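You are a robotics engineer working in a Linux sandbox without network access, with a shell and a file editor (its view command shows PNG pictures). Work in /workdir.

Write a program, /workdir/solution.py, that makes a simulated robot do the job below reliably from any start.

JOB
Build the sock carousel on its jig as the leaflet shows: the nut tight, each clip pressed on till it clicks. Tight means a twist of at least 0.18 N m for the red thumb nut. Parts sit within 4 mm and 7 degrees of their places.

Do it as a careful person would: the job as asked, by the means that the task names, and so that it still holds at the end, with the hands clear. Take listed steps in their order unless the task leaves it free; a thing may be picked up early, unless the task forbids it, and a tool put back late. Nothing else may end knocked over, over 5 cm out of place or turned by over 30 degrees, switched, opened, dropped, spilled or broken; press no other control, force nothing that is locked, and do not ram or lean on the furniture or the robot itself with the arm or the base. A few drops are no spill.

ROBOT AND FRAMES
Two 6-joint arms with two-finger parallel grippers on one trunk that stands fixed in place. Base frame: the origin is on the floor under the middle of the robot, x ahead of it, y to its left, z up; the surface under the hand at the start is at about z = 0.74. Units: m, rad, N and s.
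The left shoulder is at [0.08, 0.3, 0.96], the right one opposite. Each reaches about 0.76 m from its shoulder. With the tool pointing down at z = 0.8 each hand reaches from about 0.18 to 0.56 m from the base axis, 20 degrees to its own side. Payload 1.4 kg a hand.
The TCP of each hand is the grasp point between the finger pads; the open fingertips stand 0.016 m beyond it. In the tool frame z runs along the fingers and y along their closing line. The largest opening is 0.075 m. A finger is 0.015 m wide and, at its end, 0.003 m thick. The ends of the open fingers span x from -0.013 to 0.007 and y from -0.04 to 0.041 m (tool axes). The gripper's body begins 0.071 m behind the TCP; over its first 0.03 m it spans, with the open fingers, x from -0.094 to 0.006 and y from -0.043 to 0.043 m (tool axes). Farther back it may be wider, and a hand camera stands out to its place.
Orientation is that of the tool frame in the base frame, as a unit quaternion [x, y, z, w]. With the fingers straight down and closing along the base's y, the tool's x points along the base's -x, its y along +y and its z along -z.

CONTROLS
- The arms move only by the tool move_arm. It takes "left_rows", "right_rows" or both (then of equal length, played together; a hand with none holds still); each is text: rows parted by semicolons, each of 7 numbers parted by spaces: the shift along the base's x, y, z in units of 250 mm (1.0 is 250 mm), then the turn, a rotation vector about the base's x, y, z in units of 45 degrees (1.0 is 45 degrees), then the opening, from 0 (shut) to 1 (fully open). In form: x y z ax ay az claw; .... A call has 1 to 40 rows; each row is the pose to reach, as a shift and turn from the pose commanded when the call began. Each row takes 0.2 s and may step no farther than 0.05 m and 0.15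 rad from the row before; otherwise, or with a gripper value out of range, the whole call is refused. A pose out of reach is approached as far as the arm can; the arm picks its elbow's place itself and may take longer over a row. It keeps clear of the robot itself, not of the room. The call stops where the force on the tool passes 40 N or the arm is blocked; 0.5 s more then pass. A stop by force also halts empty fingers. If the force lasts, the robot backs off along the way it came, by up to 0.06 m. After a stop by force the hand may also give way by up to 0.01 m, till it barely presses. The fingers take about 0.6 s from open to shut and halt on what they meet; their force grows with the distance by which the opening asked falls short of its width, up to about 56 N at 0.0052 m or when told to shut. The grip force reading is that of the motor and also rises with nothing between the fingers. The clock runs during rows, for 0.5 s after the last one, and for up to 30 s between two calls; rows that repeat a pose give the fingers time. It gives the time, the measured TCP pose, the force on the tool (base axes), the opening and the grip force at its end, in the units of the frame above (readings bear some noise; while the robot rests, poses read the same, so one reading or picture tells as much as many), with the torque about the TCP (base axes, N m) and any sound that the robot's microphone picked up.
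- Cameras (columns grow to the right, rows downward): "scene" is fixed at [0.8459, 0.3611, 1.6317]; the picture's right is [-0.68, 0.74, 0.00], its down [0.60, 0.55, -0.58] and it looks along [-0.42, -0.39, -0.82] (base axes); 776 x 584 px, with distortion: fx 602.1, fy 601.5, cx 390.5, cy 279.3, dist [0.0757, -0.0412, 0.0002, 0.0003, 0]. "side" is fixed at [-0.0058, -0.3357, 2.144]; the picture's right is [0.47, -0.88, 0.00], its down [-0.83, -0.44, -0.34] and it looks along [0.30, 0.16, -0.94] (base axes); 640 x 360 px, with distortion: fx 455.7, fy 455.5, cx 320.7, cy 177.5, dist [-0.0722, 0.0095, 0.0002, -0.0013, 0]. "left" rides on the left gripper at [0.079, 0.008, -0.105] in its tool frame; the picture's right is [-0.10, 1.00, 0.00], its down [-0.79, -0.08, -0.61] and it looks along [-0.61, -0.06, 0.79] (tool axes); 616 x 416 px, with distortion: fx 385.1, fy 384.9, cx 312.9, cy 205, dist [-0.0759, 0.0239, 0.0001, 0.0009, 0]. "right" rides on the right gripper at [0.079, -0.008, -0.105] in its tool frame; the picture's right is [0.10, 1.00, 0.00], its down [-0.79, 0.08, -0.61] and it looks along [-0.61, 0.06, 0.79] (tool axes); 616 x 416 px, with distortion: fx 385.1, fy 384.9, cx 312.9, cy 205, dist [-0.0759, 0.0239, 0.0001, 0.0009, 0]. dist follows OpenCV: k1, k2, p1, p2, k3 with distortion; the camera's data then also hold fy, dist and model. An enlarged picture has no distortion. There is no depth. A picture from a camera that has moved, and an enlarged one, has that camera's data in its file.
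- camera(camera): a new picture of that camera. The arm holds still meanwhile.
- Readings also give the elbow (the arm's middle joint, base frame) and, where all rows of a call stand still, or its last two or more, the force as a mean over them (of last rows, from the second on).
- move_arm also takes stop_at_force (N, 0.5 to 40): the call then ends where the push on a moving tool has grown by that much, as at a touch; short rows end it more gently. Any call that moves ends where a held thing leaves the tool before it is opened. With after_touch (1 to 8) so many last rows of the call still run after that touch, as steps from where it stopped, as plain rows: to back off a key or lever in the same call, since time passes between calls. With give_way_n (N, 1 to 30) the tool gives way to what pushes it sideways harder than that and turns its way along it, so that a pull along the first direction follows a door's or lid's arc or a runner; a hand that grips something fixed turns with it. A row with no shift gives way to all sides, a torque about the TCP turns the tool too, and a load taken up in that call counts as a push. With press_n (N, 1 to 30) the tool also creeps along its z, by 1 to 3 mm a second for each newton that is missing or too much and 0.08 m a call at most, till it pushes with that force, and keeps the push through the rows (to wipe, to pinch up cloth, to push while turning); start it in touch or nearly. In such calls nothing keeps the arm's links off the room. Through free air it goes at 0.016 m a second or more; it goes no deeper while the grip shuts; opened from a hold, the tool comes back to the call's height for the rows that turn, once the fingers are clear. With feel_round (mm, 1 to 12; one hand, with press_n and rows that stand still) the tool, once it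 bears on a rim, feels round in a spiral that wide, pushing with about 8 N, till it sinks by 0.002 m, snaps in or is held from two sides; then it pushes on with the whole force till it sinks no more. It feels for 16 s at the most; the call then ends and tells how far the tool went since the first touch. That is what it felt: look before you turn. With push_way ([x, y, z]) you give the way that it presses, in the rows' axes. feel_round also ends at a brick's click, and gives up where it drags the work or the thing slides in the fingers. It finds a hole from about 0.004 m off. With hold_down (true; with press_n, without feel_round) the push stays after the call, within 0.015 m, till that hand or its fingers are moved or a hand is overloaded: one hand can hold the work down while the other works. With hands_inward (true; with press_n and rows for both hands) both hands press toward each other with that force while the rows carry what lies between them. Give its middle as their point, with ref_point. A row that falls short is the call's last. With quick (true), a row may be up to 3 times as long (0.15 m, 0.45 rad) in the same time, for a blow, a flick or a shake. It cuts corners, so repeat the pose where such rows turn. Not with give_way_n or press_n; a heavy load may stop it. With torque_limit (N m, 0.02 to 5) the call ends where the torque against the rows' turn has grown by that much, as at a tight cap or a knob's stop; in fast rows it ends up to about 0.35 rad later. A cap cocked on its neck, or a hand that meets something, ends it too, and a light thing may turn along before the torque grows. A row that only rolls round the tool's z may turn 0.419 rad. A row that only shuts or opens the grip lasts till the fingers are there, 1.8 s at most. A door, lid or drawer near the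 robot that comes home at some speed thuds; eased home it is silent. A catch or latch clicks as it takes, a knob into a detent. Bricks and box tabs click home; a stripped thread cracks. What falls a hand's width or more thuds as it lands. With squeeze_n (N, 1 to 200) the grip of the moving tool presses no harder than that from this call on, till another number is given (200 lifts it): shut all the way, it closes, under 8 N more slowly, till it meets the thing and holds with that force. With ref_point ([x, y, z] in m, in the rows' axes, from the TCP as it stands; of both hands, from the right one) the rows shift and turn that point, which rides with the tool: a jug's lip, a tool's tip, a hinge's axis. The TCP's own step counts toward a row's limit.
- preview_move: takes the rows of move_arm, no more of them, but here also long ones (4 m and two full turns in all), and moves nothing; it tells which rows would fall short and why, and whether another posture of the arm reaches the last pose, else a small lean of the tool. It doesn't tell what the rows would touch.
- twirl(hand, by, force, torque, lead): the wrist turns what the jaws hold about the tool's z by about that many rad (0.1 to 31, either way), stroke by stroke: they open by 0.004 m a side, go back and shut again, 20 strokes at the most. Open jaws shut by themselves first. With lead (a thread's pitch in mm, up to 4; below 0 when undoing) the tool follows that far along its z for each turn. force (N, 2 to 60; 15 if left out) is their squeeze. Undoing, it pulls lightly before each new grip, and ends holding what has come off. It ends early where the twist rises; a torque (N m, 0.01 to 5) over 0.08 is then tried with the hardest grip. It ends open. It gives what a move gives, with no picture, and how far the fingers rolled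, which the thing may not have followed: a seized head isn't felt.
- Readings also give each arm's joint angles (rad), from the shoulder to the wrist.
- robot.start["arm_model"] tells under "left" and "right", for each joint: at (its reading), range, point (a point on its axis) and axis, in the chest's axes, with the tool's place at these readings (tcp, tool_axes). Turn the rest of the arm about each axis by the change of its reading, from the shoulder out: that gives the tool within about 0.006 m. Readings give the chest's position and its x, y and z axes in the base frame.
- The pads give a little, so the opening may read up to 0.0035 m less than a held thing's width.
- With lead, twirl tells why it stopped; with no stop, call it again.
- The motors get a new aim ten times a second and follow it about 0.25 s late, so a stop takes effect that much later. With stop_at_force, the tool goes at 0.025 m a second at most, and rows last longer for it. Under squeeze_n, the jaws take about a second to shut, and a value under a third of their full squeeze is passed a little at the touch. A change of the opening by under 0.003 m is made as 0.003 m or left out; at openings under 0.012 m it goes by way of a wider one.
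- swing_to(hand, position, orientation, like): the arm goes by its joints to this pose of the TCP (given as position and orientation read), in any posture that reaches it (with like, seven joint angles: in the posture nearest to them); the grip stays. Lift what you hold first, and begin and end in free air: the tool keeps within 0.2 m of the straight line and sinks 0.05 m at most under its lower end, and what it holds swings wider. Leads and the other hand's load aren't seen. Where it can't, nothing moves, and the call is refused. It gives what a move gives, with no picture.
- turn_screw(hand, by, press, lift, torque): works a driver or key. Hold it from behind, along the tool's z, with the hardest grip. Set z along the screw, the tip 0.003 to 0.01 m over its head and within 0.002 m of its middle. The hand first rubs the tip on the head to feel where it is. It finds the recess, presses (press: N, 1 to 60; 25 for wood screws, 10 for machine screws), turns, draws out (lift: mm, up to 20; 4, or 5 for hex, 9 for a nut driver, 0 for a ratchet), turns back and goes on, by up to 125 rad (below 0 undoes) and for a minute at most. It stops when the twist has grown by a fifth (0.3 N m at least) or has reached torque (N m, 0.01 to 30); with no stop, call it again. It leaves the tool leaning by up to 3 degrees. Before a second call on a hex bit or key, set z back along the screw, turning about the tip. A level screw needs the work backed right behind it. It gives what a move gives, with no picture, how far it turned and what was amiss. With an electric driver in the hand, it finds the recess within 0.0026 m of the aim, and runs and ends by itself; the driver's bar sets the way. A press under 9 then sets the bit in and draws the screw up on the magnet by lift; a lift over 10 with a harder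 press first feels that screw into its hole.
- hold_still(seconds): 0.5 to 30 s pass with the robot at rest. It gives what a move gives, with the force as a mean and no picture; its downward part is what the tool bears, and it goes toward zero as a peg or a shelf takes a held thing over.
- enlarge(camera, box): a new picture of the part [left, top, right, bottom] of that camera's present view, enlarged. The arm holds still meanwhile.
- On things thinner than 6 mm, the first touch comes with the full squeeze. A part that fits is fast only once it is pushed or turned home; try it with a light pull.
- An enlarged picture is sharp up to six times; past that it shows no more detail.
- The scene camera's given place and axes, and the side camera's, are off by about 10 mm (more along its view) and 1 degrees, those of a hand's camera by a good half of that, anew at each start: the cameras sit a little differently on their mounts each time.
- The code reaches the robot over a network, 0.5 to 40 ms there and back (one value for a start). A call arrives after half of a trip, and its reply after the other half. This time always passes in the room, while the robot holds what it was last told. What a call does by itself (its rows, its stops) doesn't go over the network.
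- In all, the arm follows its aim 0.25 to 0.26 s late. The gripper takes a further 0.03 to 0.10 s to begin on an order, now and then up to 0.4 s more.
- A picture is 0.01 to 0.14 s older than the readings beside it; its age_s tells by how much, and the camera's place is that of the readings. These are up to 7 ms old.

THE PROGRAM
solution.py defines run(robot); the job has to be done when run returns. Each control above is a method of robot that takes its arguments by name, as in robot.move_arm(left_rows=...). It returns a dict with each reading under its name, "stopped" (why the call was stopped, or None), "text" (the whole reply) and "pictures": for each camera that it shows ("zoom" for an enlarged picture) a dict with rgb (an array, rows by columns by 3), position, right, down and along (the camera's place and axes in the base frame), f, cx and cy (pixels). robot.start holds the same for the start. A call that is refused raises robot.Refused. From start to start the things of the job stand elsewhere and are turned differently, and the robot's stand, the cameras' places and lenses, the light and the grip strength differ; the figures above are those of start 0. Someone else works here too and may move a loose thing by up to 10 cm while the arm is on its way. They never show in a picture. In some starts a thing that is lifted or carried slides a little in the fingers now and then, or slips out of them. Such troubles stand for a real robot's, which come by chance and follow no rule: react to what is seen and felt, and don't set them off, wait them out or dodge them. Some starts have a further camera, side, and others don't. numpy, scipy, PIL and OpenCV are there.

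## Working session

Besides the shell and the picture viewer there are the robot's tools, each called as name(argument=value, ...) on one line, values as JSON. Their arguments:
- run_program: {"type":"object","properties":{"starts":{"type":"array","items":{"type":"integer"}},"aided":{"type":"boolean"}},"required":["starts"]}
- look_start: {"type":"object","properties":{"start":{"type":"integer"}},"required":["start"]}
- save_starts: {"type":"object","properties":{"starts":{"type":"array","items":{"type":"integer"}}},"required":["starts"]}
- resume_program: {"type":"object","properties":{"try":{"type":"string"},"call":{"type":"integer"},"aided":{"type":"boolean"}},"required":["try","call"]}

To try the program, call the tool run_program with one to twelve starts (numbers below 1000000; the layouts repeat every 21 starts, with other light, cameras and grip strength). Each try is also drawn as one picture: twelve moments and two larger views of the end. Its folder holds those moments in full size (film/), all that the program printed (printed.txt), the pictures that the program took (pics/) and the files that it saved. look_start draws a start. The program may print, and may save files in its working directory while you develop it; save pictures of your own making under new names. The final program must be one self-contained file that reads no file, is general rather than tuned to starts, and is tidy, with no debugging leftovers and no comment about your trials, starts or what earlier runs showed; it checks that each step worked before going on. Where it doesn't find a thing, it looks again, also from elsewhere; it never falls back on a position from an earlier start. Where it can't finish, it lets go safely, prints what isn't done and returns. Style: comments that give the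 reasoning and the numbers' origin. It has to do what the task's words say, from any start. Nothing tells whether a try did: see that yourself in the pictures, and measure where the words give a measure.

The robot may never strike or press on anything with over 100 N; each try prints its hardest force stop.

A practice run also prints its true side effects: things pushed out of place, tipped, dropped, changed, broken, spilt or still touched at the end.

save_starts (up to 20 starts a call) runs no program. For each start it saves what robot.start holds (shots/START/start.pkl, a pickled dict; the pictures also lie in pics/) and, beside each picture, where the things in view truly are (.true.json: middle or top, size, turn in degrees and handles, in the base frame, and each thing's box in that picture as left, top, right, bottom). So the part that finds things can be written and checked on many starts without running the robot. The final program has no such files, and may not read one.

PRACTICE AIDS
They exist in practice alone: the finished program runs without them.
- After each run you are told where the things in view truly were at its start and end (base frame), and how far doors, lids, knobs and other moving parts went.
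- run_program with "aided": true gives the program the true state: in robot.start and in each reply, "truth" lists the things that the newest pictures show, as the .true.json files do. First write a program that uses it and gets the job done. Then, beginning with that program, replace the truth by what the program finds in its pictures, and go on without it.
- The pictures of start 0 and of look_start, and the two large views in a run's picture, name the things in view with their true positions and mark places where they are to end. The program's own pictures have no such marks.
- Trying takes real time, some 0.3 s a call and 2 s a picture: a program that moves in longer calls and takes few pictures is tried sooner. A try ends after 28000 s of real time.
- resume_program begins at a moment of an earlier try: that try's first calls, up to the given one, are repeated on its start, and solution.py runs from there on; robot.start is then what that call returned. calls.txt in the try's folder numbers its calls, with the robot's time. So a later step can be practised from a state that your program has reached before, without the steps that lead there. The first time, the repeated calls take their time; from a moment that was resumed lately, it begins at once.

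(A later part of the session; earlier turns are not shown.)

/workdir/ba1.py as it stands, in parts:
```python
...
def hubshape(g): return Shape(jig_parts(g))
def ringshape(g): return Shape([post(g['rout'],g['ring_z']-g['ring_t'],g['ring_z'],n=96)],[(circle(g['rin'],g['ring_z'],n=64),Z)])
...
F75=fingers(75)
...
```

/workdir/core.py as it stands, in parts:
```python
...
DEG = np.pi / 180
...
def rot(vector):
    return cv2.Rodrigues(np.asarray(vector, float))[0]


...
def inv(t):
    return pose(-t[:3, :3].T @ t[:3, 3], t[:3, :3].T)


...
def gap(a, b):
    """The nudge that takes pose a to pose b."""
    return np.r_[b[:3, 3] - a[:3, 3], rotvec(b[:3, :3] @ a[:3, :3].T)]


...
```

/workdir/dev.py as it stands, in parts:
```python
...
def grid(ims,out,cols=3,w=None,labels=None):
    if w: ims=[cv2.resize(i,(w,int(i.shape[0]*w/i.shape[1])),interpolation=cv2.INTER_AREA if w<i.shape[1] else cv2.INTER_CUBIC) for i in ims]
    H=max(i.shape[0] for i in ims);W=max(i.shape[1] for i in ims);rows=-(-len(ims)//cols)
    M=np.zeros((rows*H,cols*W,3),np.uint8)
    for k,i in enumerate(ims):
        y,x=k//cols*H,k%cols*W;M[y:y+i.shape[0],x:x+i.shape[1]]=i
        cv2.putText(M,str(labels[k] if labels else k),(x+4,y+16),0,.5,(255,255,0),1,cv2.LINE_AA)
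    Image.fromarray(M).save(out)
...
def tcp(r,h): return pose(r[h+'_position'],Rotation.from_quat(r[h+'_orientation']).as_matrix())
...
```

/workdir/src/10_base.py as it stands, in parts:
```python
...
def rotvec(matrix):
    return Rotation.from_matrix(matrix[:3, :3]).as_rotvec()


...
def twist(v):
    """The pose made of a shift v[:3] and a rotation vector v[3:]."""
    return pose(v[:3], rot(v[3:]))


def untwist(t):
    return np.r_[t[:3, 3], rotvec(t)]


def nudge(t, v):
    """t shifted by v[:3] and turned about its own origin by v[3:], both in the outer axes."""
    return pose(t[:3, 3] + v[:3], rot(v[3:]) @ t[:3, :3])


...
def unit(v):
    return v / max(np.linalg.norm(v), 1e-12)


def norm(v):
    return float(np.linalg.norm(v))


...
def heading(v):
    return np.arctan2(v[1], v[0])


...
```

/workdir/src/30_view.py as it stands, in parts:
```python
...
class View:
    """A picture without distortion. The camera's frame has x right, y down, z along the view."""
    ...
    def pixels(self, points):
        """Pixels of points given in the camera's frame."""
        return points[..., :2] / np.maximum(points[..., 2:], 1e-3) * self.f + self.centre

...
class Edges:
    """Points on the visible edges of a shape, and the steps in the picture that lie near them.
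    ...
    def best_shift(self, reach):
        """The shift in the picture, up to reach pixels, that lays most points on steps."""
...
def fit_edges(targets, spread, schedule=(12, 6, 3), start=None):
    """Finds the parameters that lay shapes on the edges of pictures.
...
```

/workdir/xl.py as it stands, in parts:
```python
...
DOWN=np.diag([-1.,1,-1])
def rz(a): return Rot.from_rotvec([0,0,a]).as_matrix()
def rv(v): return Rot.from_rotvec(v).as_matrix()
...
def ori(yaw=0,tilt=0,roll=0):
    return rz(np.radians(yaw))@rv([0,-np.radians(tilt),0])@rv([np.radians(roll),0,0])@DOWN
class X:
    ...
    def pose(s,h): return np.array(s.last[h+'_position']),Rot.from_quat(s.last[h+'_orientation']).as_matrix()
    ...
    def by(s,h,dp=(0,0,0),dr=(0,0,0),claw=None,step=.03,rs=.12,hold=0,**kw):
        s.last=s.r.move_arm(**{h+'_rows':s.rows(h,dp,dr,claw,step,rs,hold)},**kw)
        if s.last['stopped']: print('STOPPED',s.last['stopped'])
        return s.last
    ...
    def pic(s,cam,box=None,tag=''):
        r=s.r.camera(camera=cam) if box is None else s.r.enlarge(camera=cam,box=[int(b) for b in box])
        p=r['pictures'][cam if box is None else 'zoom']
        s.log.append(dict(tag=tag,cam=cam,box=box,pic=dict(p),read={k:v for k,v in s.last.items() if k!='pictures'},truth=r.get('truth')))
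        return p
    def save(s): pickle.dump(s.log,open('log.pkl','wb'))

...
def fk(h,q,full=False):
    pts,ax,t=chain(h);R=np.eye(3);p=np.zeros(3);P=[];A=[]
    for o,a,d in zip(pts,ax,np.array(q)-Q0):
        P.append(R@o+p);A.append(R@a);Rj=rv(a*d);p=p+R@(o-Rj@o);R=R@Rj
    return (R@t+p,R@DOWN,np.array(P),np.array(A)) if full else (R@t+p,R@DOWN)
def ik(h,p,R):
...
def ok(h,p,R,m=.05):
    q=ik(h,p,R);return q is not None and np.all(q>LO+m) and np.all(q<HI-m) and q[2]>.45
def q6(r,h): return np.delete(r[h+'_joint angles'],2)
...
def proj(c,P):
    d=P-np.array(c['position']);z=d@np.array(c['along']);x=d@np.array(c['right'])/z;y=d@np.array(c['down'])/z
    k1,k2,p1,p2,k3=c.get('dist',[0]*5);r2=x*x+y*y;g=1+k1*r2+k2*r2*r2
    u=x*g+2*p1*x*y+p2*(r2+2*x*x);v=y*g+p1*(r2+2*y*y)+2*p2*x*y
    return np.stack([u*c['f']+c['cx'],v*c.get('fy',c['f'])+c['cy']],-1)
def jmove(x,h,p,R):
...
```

View /workdir/v/a.png

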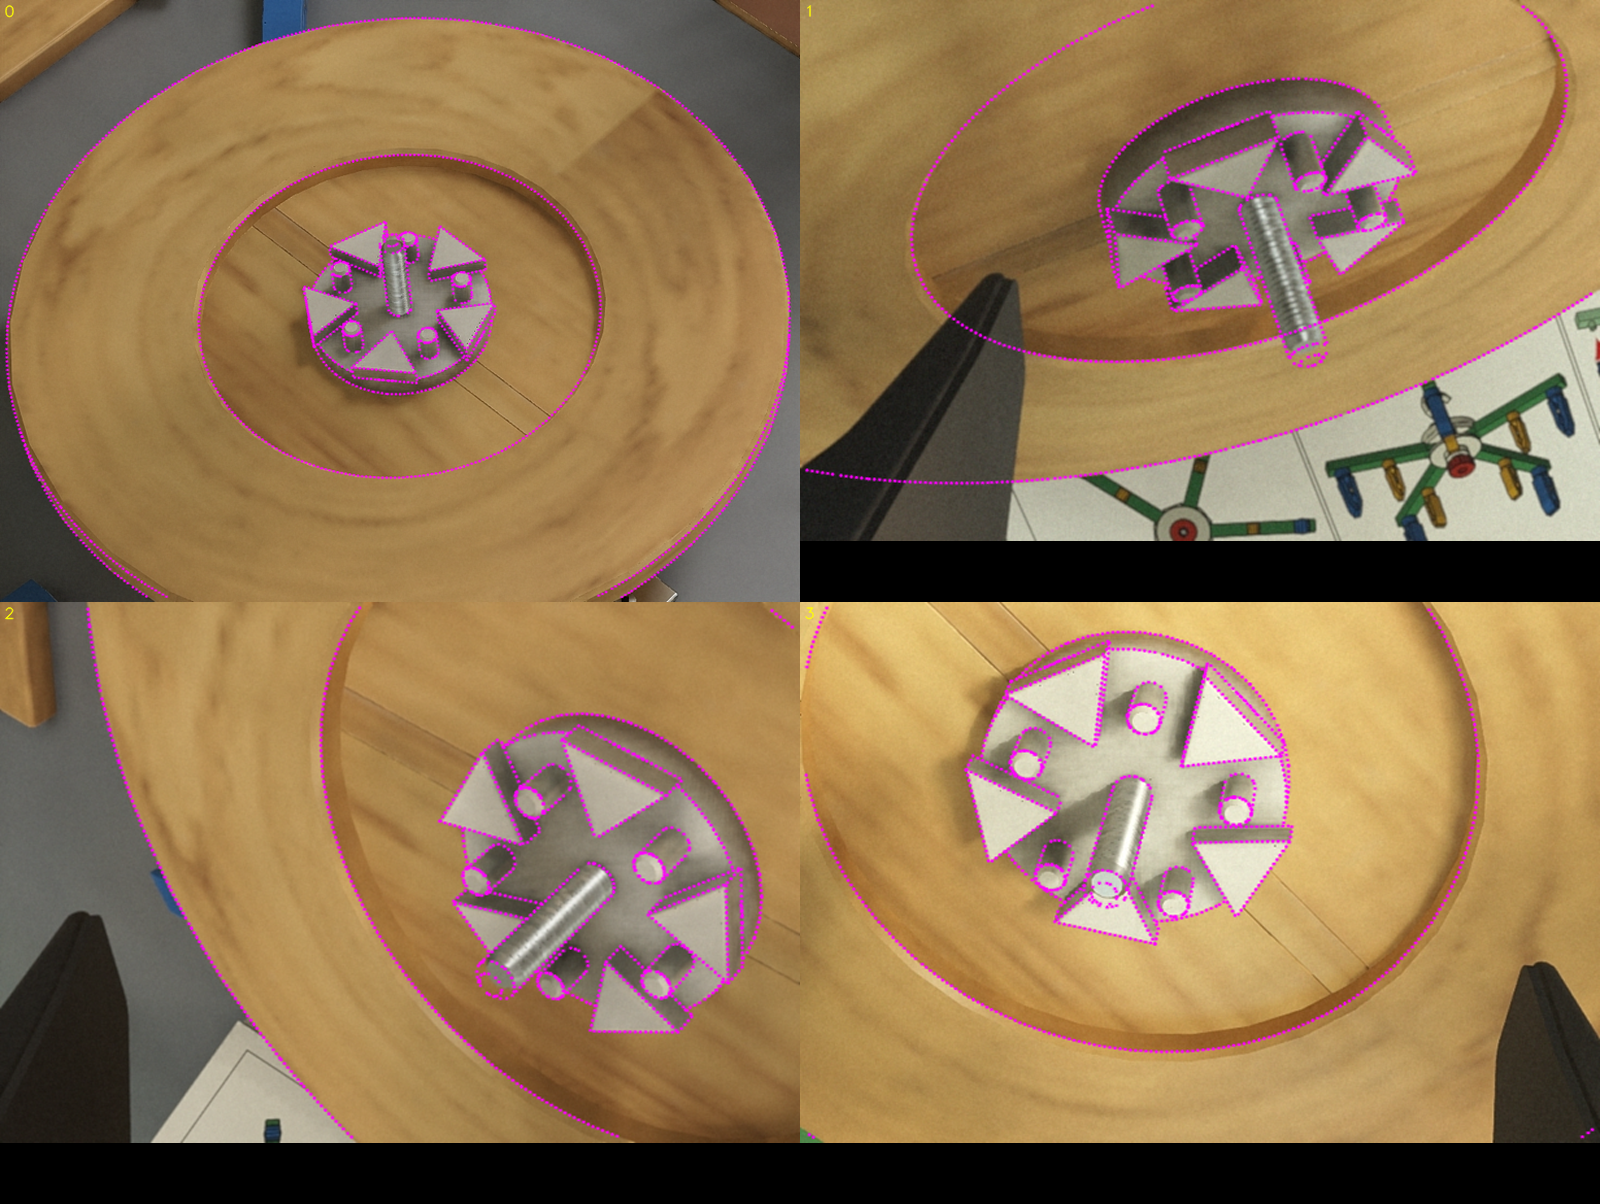

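```bash
cd /workdir; cat > kin1.py <<'EOF'
from ba1 import *
import xl
from scipy.optimize import least_squares
G=pickle.load(open('G.pkl','rb'));G.update(pin_c=0,stud_h=34.3,stud_c=.0)
HUB,RING=hubshape(G),ringshape(G)
out=pickle.load(open('ba1.pkl','rb'));data={}
def FK(h,q): return pose(*xl.fk(h,q))
for st in(0,8):
    L=pickle.load(open(f'runs/004_start{st}/log.pkl','rb'))
    for h in('right','left'):
        D=[]
        for i,S,s in out[st][1]:
            l=L[i]
            if l['tag']!='cal' or l['cam']!=h: continue
            v=View(l['pic']);D.append(dict(v=v,S=S,ok=s[0]>.33 and s[1]>.42,q=xl.q6(l['read'],h),T=tcp(l['read'],h),read=l['read']))
        M=twist(np.mean([untwist(inv(d['T'])@d['v'].given) for d in D],0));J0=out[st][0]
        def pred(x,d):
            return inv(FK(h,d['q']+x[:6])@M@twist(x[6:12]))@nudge(J0,x[12:18])
        for rep in range(2):
            f=lambda x:np.concatenate([gap(pred(x,d),d['S'])/[.002,.002,.002,.01,.01,.01] for d in D if d['ok']]+[x[:18]/np.r_[[.04]*6,[.005]*3,[.02]*3,[.02]*3,.01,.01,.3]])
            x=least_squares(f,np.zeros(18),loss='soft_l1').x
            for d in D:
                v=d['v'];S=pred(x,d);bl=[(F75,inv(v.pose)@d['T'],.002)]
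                e=Edges(v,HUB,S,bl,2.5);dd,sc=e.best_shift(15);a=unit(S[:3,3]);b=unit(np.r_[(v.pixels(S[:3,3])+dd-v.centre)/v.f,1]);S=pose(rotation=rot(np.cross(a,b)))@S
                pl=lambda x:nudge(S,x)
                y,C,s=fit_edges([(v,HUB,pl,bl),(v,RING,pl,bl)],[.004,.004,.005,.03,.03,.03],(8,6,4,3,3))
                d['S']=nudge(S,y);d['ok']=s[0]>.42 and s[1]>.42;d['sc']=s;d['C']=C
        print(st,h,sum(d['ok'] for d in D),np.round([d['sc'] for d in D],2).mean(0),'dq',x[:6]/DEG,'cam',x[6:9]*1e3,x[9:12]/DEG,'J',nudge(J0,x[12:])[:3,3],rotvec(nudge(J0,x[12:]))/DEG)
        for d in D: d['given']=d['v'].given;del d['v']
        data[st,h]=(D,M,nudge(J0,x[12:]))
pickle.dump(data,open('kin1.pkl','wb'))
EOF
time python3 kin1.py; cat > kin2.py <<'EOF'
from dev import *
import xl
from scipy.optimize import least_squares
data=pickle.load(open('kin1.pkl','rb'))
def grav(h,q):
    p,R,P,A=xl.fk(h,q,True)
    pts=[(P[1]+P[2])/2,(P[2]+P[3])/2,(P[3]+P[4])/2,P[5],p+R@[-.044,0,-.09]];m=[1.4,1.0,.45,.4,.7]
    return np.array([sum(np.cross(pts[k-1]-P[j],[0,0,-9.81*m[k-1]])@A[j] for k in range(max(j,1),6)) for j in range(6)])
for (st,h),(D,M,J0) in data.items():
    for a,b in zip([None]+D,D):
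        b['g']=grav(h,b['q']);b['dir']=np.sign(b['q']-a['q']) if a else np.zeros(6)
    D=[d for d in D if d['ok']]
    for d in D:
        # refine q from the camera's given pose
        d['qc']=xl.ik(h,(d['given']@inv(M))[:3,3],(d['given']@inv(M))[:3,:3])
    for name,use in (('none',[0,0,0,0,0]),('off',[1,0,0,0,0]),('off+flex',[1,1,0,0,0]),('off+gsign',[1,0,1,0,0]),('off+dir',[1,0,0,1,0]),('off+gain',[1,0,0,0,1]),('off+flex+gsign',[1,1,1,0,0]),('all',[1,1,1,1,1])):
        def T(x,d):
            e=x[13:].reshape(5,6)*np.array(use)[:,None]
            q=d['q']+e[0]+e[1]*d['g']+e[2]*np.tanh(d['g']/.05)+e[3]*d['dir']+e[4]*(d['q']-xl.Q0)
            return pose(*xl.fk(h,q))
        def res(x,d):
            S=d['S'].copy();S[:3,3]*=1+x[12]
            return gap(inv(T(x,d)@M@twist(x[:6]))@nudge(J0,x[6:12]),S)
        sig=np.r_[[.005]*3,[.02]*3,[.03]*3,.001,.001,.3,.02,[.04]*6,[.02]*6,[.01]*6,[.01]*6,[.02]*6]
        f=lambda x:np.concatenate([res(x,d)/[.001,.001,.001,.004,.004,.004] for d in D]+[x/sig])
        J0=pose(J0[:3,3],rot(Z*heading(J0[:3,0])))
        x=least_squares(f,np.zeros(43),loss='soft_l1',x_scale=sig,max_nfev=15).x
        r=np.array([res(x,d) for d in D]);e=x[13:].reshape(5,6)/DEG
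        print(st,h,name,'rms',np.sqrt((r**2).mean(0))*np.r_[[1e3]*3,[57.3]*3],'scale',round(x[12],4),nudge(J0,x[6:12])[:3,3])
        if name in('all','off+flex+gsign'): print(np.round(e[np.array(use)>0],2).tolist(),x[:3]*1e3,x[3:6]/DEG)
EOF
time python3 kin2.py
```

```text
0 right 26 [0.4985 0.6696] dq [-1.1812 -0.3094  0.6386 -1.6505 -1.1847 -2.3705] cam [ 3.0181  4.5534 -9.5006] [-0.0856  0.2437 -0.9099] J [ 0.4714 -0.1048  0.8198] [ 0.5885 -0.1341 -0.5933]
0 left 26 [0.5281 0.6896] dq [ 1.3933 -0.2593  0.0978 -4.6718  0.9447  0.4757] cam [-0.5683  2.6069 -3.2614] [-0.1261 -0.1921 -0.2162] J [ 0.4779 -0.1114  0.8213] [-1.0295 -0.3022 -1.0435]
8 right 26 [0.5523 0.7315] dq [ 1.2516 -0.2267  0.1764 -0.6492  1.066   0.1364] cam [ 5.0537 -3.1205 -7.3592] [-0.0383  0.3176 -0.2138] J [ 0.4136 -0.1446  0.8207] [ 0.1544 -0.1223  1.0954]
8 left 26 [0.5588 0.6985] dq [ 0.0917  0.0044 -0.5696 -4.6575 -0.988  -6.0809] cam [ 0.5413 -6.3878  2.0602] [0.2765 0.0596 0.766 ] J [ 0.4382 -0.1541  0.8215] [-0.9466 -0.1912 -0.3646]
0 right none rms [1.3869 1.9242 1.2563 0.2576 0.2859 0.2677] scale -0.0203 [ 0.4627 -0.1053  0.8227]
0 right off rms [0.858  0.7557 0.5092 0.1771 0.1797 0.1247] scale -0.0215 [ 0.4671 -0.1006  0.8179]
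0 right off+flex rms [0.7473 0.8008 0.5106 0.1605 0.1561 0.1168] scale -0.0177 [ 0.4668 -0.1008  0.82  ]
0 right off+gsign rms [0.9212 0.7421 0.5255 0.1641 0.1823 0.1181] scale -0.0227 [ 0.467  -0.1007  0.8166]
0 right off+dir rms [0.6702 0.5802 0.3997 0.147  0.1811 0.0842] scale -0.0181 [ 0.4676 -0.1006  0.8193]
0 right off+gain rms [0.7878 0.7556 0.4924 0.1575 0.1546 0.115 ] scale -0.0162 [ 0.4675 -0.1005  0.8203]
0 right off+flex+gsign rms [0.77   0.7951 0.5097 0.1585 0.1561 0.1169] scale -0.0179 [ 0.4667 -0.1008  0.8199]
[[-0.3, -0.72, 1.72, -1.38, -0.93, -2.61], [-0.0, 0.04, -0.24, 0.67, -0.06, -0.0], [0.0, -0.04, 0.09, -0.01, 0.1, 0.0]] [ 2.9089  3.3049 -4.2612] [-0.0656  0.2561 -0.9095]
0 right all rms [0.66   0.5599 0.4105 0.1365 0.1493 0.0885] scale -0.0117 [ 0.4673 -0.1     0.8204]
[[-0.32, -0.81, 0.11, -1.08, -0.89, -2.47], [-0.0, 0.08, -0.01, 0.09, -0.09, -0.0], [0.0, -0.05, 0.01, 0.0, 0.11, -0.0], [-0.12, -0.07, -0.05, -0.01, -0.08, -0.17], [0.26, -0.05, 0.26, -0.23, 0.17, -0.01]] [ 2.9272  3.7741 -6.0673] [-0.0569  0.256  -0.8868]
0 left none rms [2.5826 2.9434 2.0644 1.0044 1.3897 1.1901] scale -0.0532 [ 0.4602 -0.0812  0.8206]
0 left off rms [0.8991 1.0407 0.594  0.1904 0.2036 0.1192] scale -0.0174 [ 0.4821 -0.1023  0.8165]
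0 left off+flex rms [0.892  1.0371 0.5703 0.1391 0.1464 0.1235] scale -0.015 [ 0.483  -0.1026  0.8135]
0 left off+gsign rms [0.8372 1.0193 0.5862 0.1377 0.1602 0.1215] scale -0.0149 [ 0.483  -0.1026  0.8121]
0 left off+dir rms [0.6744 0.6083 0.6272 0.1658 0.205  0.1184] scale -0.0163 [ 0.483  -0.1034  0.816 ]
0 left off+gain rms [0.9225 1.0138 0.5409 0.1414 0.1456 0.124 ] scale -0.0101 [ 0.4827 -0.1027  0.815 ]
0 left off+flex+gsign rms [0.7676 1.0151 0.5382 0.1327 0.1418 0.1347] scale -0.0145 [ 0.483  -0.1026  0.813 ]
[[0.61, -0.04, 1.43, -4.74, 1.33, 0.29], [-0.0, 0.02, -0.2, 0.57, 0.04, 0.0], [-0.0, -0.0, 0.08, -0.13, 0.23, 0.0]] [-0.3595  0.3331  2.5482] [-0.0841 -0.2219 -0.2041]
0 left all rms [0.5791 0.6126 0.4983 0.1102 0.1479 0.1081] scale -0.0073 [ 0.4825 -0.1052  0.8118]
[[0.47, 0.14, 0.25, -4.43, 1.24, 0.41], [-0.0, -0.01, -0.05, 0.65, 0.04, 0.0], [-0.0, 0.01, 0.02, -0.13, 0.17, -0.0], [-0.09, 0.01, 0.13, 0.07, -0.03, -0.25], [0.41, 0.61, 0.31, 0.3, -0.12, 0.03]] [-0.3702  0.0184  1.3572] [-0.0796 -0.1967 -0.2245]
8 right none rms [1.0542 1.5058 0.9687 0.3249 0.2497 0.3431] scale -0.0138 [ 0.4113 -0.1489  0.8211]
8 right off rms [0.7334 0.822  0.5869 0.1571 0.207  0.2109] scale -0.0197 [ 0.4149 -0.1514  0.8195]
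8 right off+flex rms [0.7293 0.7065 0.5836 0.1428 0.1625 0.1773] scale -0.0159 [ 0.4158 -0.1512  0.8191]
8 right off+gsign rms [0.7517 0.8184 0.5703 0.1425 0.1997 0.2026] scale -0.0202 [ 0.4145 -0.1517  0.818 ]
8 right off+dir rms [0.4718 0.764  0.435  0.1419 0.1639 0.1491] scale -0.0153 [ 0.4163 -0.1507  0.8202]
8 right off+gain rms [0.7193 0.7149 0.5563 0.1379 0.1538 0.1875] scale -0.0147 [ 0.4172 -0.1513  0.8201]
8 right off+flex+gsign rms [0.7018 0.6599 0.5574 0.1374 0.1579 0.1831] scale -0.0153 [ 0.4155 -0.1514  0.8194]
[[0.29, -0.53, 1.28, -0.66, 1.17, 0.19], [0.0, 0.02, -0.21, 0.73, -0.14, -0.0], [0.0, -0.03, 0.07, -0.07, 0.15, 0.0]] [ 4.9824 -5.0694 -1.8282] [-0.0237  0.295  -0.2104]
8 right all rms [0.3866 0.6323 0.3944 0.1273 0.1031 0.1405] scale -0.0092 [ 0.4171 -0.1508  0.8207]
[[0.29, -0.2, 0.19, -0.2, 1.17, 0.64], [-0.0, 0.02, -0.14, 0.3, 0.33, 0.0], [0.0, -0.01, 0.01, -0.01, 0.18, -0.0], [-0.15, -0.03, -0.02, -0.06, -0.11, -0.5], [-0.07, 0.08, 0.18, -0.13, 0.42, 0.02]] [ 5.1995 -4.7976 -3.3318] [-0.0377  0.2105 -0.1414]
8 left none rms [3.378  3.7949 2.5862 0.6162 0.3041 0.5087] scale -0.0494 [ 0.4184 -0.12    0.8216]
8 left off rms [0.813  0.8794 0.8695 0.2225 0.1485 0.1901] scale -0.0112 [ 0.4375 -0.1511  0.8144]
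8 left off+flex rms [0.7964 0.8737 0.8892 0.1677 0.1423 0.1653] scale -0.0098 [ 0.4371 -0.1506  0.8142]
8 left off+gsign rms [0.851  0.9399 0.8984 0.1916 0.1417 0.1705] scale -0.0104 [ 0.4377 -0.1511  0.8123]
8 left off+dir rms [0.6569 0.7393 0.7271 0.1892 0.1534 0.1271] scale -0.0143 [ 0.4377 -0.151   0.8167]
8 left off+gain rms [0.788  0.8649 0.9045 0.1656 0.1145 0.1543] scale -0.0148 [ 0.4386 -0.148   0.8173]
8 left off+flex+gsign rms [0.7972 0.8706 0.8868 0.1671 0.1426 0.1655] scale -0.0099 [ 0.4371 -0.1506  0.8142]
[[0.08, -0.3, -0.35, -4.51, -0.74, -6.44], [0.0, 0.05, 0.03, 0.42, 1.07, 0.0], [0.0, -0.02, -0.02, -0.13, -0.01, 0.0]] [ 0.5718 -8.3311  6.588 ] [0.271  0.052  0.7646]
8 left all rms [0.585  0.758  0.6725 0.1619 0.1031 0.1222] scale -0.0117 [ 0.4349 -0.1512  0.8183]
[[-0.04, -0.14, -0.38, -4.08, -0.68, -6.24], [0.0, 0.05, -0.06, 0.05, 0.01, -0.0], [0.0, -0.01, -0.02, -0.13, 0.1, 0.0], [-0.19, -0.03, -0.01, -0.04, -0.12, -0.11], [0.4, 0.0, -0.07, -0.26, -0.11, 0.09]] [ 0.6317 -6.0957  4.3366] [0.2697 0.0477 0.74  ]
real	0m24.910s
user	0m23.386s
sys	0m2.119s

real	1m31.702s
user	2m6.768s
sys	0m0.183s
```

```bash
cd /workdir; python3 - <<'EOF'
from dev import *
import xl
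data=pickle.load(open('kin1.pkl','rb'))
for (st,h),(D,M,J0) in data.items():
    a=np.array([gap(pose(*xl.fk(h,d['q'])),d['T']) for d in D]);b=np.array([untwist(inv(pose(*xl.fk(h,d['q'])))@d['given']) for d in D])
    ch=np.array([d['read']['chest position'] for d in D])
    print(st,h,'fk-read',a.mean(0)*1e3,a.std(0)*1e3,'\n   fk-cam',b.mean(0)*1e3,b.std(0)*1e3,ch.mean(0),ch.std(0)*1e3)
    c=np.array([(d['T'][:3,3]-(d['given']@inv(M))[:3,3]) for d in D]);print('  read-cam',c.std(0)*1e3)
L=pickle.load(open('runs/004_start0/log.pkl','rb'))
print([ (L[i]['pic']['position']-L[i-1]['pic']['position'])*1e3 for i in range(len(L)) if L[i]['tag']=='hub'][:5])
print([l['read']['left_position'] for l in L[2:12]],[l['read']['left_joint angles'] for l in L[2:6]])
EOF
cat > solution.py <<'EOF'
import sys;sys.path.insert(0,'/workdir')
from xl import *
def look(h,target,az,el,dist,spin=0,up=10):
    # tool pose whose camera sees target from (az, el); target 'up' degrees above the picture's middle
    s=1 if h=='left' else -1
    a=np.radians(37.5-up);cam=np.array([.079,.008*s,-.105]);d=np.array([-np.sin(a),-.06*s,np.cos(a)]);d/=np.linalg.norm(d)
    az,el=np.radians(az),np.radians(el);w=np.array([np.cos(az)*np.cos(el),np.sin(az)*np.cos(el),-np.sin(el)])
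    R0=rz(az)@DOWN;d0=R0@d;c=np.cross(d0,w);R=rv(w*np.radians(spin))@rv(c/np.linalg.norm(c)*np.arccos(d0@w))@R0
    return np.array(target)-R@(cam+d*dist),R
def run(robot):
    x=X(robot)
    def zoom(h,P,half,tag):
        c=x.pic(h,None,tag+'_full');u=np.clip(proj(c,np.array(P)),[half*1.48,half],[616-half*1.48,416-half]);x.pic(h,[u[0]-half*1.48,u[1]-half,u[0]+half*1.48,u[1]+half],tag)
    def park(h):
        s=1 if h=='left' else -1;jmove(x,h,[.25,.48*s,1.0],ori(30*s))
    park('left');park('right')
    for h in('left','right'):
        for c in(1,.5,.2,0):
            x.by(h,claw=c,hold=3);x.pic(h,None,'own');x.pic(h,[160,60,460,262],'ownz')
        x.by(h,claw=1,hold=3)
    for h,tag,P,half in(('left','arm',(.434,.199,.75),150),('left','nut',(.516,.119,.748),70),('left','disc',(.618,.261,.746),85),('right','yel',(.316,-.515,.746),80),('right','blue',(.465,-.5,.748),100)):
        s=1 if h=='left' else -1;az0=np.degrees(np.arctan2(P[1]-.3*s,P[0]-.06));n=0
        for daz,el in((0,35),(-60,40),(60,40),(0,60),(-90,55),(90,55),(-30,30),(30,30),(0,45)):
            p,R=look(h,P,az0+daz,el,.21)
            if ok(h,p,R) and p[2]>.80 and (p+R@[-.094,0,-.071])[2]>.85 and (p+R@[.079,0,-.105])[2]>.86 and np.hypot(p[0]-.47,p[1]+.11)>.19 and n<6 and (p+R@[.079,0,-.105])[0]>.24:
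                jmove(x,h,p+[0,0,.06],R) if ok(h,p+[0,0,.06],R) else None
                jmove(x,h,p,R);zoom(h,P,half,tag);n+=1
        print(tag,n)
        if tag in('disc','blue'): x.by(h,(0,0,.08));park(h)
    # the right gripper, seen by the left camera and the scene camera
    x.by('right',claw=.3,hold=3);P=np.array([.36,-.1,1.0]);sc=robot.start['pictures']['scene']
    p,R=look('left',P+[0,0,.06],-90,10,.33);print(ok('left',p,R),p);jmove(x,'left',p,R)
    for yaw,t in((-70,0),(-30,0),(0,0),(45,0),(90,0),(135,0),(90,50),(30,50)):
        R=ori(yaw,t+5)
        if not ok('right',P,R): print('no',yaw,t);continue
        jmove(x,'right',P,R);zoom('left',P+R@[0,0,-.02],90,'grip')
        u=proj(sc,P+R@[0,0,-.08]);u[1]=max(u[1],100);x.pic('scene',[u[0]-133,u[1]-100,u[0]+133,u[1]+100],'gripsc')
    x.save()
EOF
```

```text
0 right fk-read [ 0.1264 -0.0223  0.1605 -0.0753 -0.504  -0.1849] [0.225  0.2225 0.3352 1.0644 1.3479 1.0754] 
   fk-cam [  79.4029   -8.0568 -104.8903 -534.3398 -483.8353 1416.4715] [0.5122 0.3765 0.2921 1.364  1.1944 0.8955] [-0.0001  0.      0.9599] [0. 0. 0.]
  read-cam [0.2754 0.2367 0.2071]
0 left fk-read [-0.0426  0.0814 -0.0101  0.3695  0.1933  0.1678] [0.2252 0.2149 0.4372 1.1084 1.0362 1.1354] 
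   fk-cam [  78.7123    7.8314 -105.0527 -495.2415 -546.528  1602.2757] [0.5019 0.8199 0.2789 1.8512 1.3819 0.906 ] [-0.0001  0.      0.9599] [0. 0. 0.]
  read-cam [0.2512 0.3268 0.2179]
8 right fk-read [-0.0438  0.0431  0.0433 -0.0051 -0.3183  0.1797] [0.2505 0.2511 0.2962 1.1125 1.436  0.8847] 
   fk-cam [  79.4145   -8.1628 -104.7469 -534.0911 -484.2542 1415.3362] [0.5926 0.3662 0.3014 1.1563 1.3936 0.9085] [-0.0001  0.      0.96  ] [0. 0. 0.]
  read-cam [0.3332 0.2058 0.1956]
8 left fk-read [ 0.124   0.0078  0.0776  0.037  -0.1009  0.1335] [0.2212 0.2764 0.3214 1.1246 1.0962 1.3154] 
   fk-cam [  78.8202    8.0319 -105.1787 -496.3029 -547.3959 1602.306 ] [0.7562 0.9574 0.3691 1.1931 1.0263 0.9497] [-0.0001  0.      0.96  ] [0. 0. 0.]
  read-cam [0.2885 0.37   0.2408]
[array([0.1, 0. , 0.1]), array([ 0.1, -0.1,  0.1]), array([0., 0., 0.]), array([0., 0., 0.]), array([0.1, 0.1, 0.1])]
[[0.2485, 0.4802, 1.0013], [0.2485, 0.4802, 1.0013], [0.2486, 0.4803, 1.0014], [0.2486, 0.4803, 1.0014], [0.2487, 0.4803, 1.0014], [0.2487, 0.4803, 1.0014], [0.2487, 0.4804, 1.0014], [0.2487, 0.4804, 1.0015], [0.2488, 0.4805, 1.0015], [0.2488, 0.4805, 1.0015]] [[-0.728, 0.124, 0.0, 1.609, 1.41, 1.571, -0.206], [-0.728, 0.124, 0.0, 1.609, 1.41, 1.571, -0.206], [-0.728, 0.124, 0.0, 1.609, 1.41, 1.571, -0.206], [-0.728, 0.126, 0.0, 1.609, 1.41, 1.571, -0.206]]
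```

run_program(starts=[0])

```text
start 0: the program ran to its end; ended at 252 s after 166 calls; force stops 0; side effects: none; picture: runs/005_start0/film.png
truly, at the start (base frame, m): carousel arm middle [0.434, 0.199, 0.75], turned 5.0 degrees; carousel arm middle [0.537, 0.332, 0.75], turned -11.0 degrees; carousel arm middle [0.607, 0.035, 0.75], turned -87.0 degrees; carousel arm middle [0.379, 0.094, 0.75], turned -87.0 degrees; carousel arm middle [0.385, 0.268, 0.75], turned -34.0 degrees; clamp disc middle [0.618, 0.261, 0.746], turned 115.0 degrees; red thumb nut middle [0.516, 0.119, 0.748], turned 167.0 degrees; yellow sock clip middle [0.361, -0.33, 0.758], turned 73.0 degrees; yellow sock clip middle [0.316, -0.515, 0.746], turned -21.0 degrees; yellow sock clip middle [0.406, -0.431, 0.758], turned 133.0 degrees; yellow sock clip middle [0.272, -0.455, 0.746], turned 54.0 degrees; yellow sock clip middle [0.526, -0.336, 0.758], turned -19.0 degrees; blue sock clip middle [0.477, -0.512, 0.748], turned -100.0 degrees; blue sock clip middle [0.453, -0.486, 0.748], turned 69.0 degrees; blue sock clip middle [0.354, -0.279, 0.748], turned 44.0 degrees; blue sock clip middle [0.611, -0.252, 0.748], turned -55.0 degrees
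truly, at the end (base frame, m): carousel arm middle [0.434, 0.199, 0.75], turned 5.0 degrees; carousel arm middle [0.537, 0.332, 0.75], turned -11.0 degrees; carousel arm middle [0.607, 0.035, 0.75], turned -87.0 degrees; carousel arm middle [0.379, 0.094, 0.75], turned -87.0 degrees; carousel arm middle [0.385, 0.268, 0.75], turned -34.0 degrees; clamp disc middle [0.618, 0.261, 0.746], turned 115.0 degrees; red thumb nut middle [0.516, 0.119, 0.748], turned 167.0 degrees; yellow sock clip middle [0.361, -0.33, 0.758], turned 73.0 degrees; yellow sock clip middle [0.316, -0.515, 0.746], turned -21.0 degrees; yellow sock clip middle [0.406, -0.431, 0.758], turned 133.0 degrees; yellow sock clip middle [0.272, -0.455, 0.746], turned 54.0 degrees; yellow sock clip middle [0.526, -0.336, 0.758], turned -19.0 degrees; blue sock clip middle [0.477, -0.512, 0.748], turned -100.0 degrees; blue sock clip middle [0.453, -0.486, 0.748], turned 69.0 degrees; blue sock clip middle [0.354, -0.279, 0.748], turned 44.0 degrees; blue sock clip middle [0.611, -0.252, 0.748], turned -55.0 degrees
arm 6
nut 6
disc 3
yel 3
blue 6
True [0.3604 0.0934 1.116 ]
```

```bash
cd /workdir; python3 - <<'EOF'
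from dev import *
L=pickle.load(open('runs/005_start0/log.pkl','rb'))
g=lambda t:[l['pic']['rgb'] for l in L if l['tag']==t]
grid(g('grip')[:8]+g('ownz')[1:8:2],'v/a.png',4,480)
grid(g('gripsc')[:8]+g('grip_full')[0:8:2],'v/b.png',4,480)
grid(g('yel')+g('blue')[:3]+g('nut')[:2]+g('disc')[:2]+g('arm')[:2],'v/c.png',4,480)
EOF
```

```text
(no output)
```

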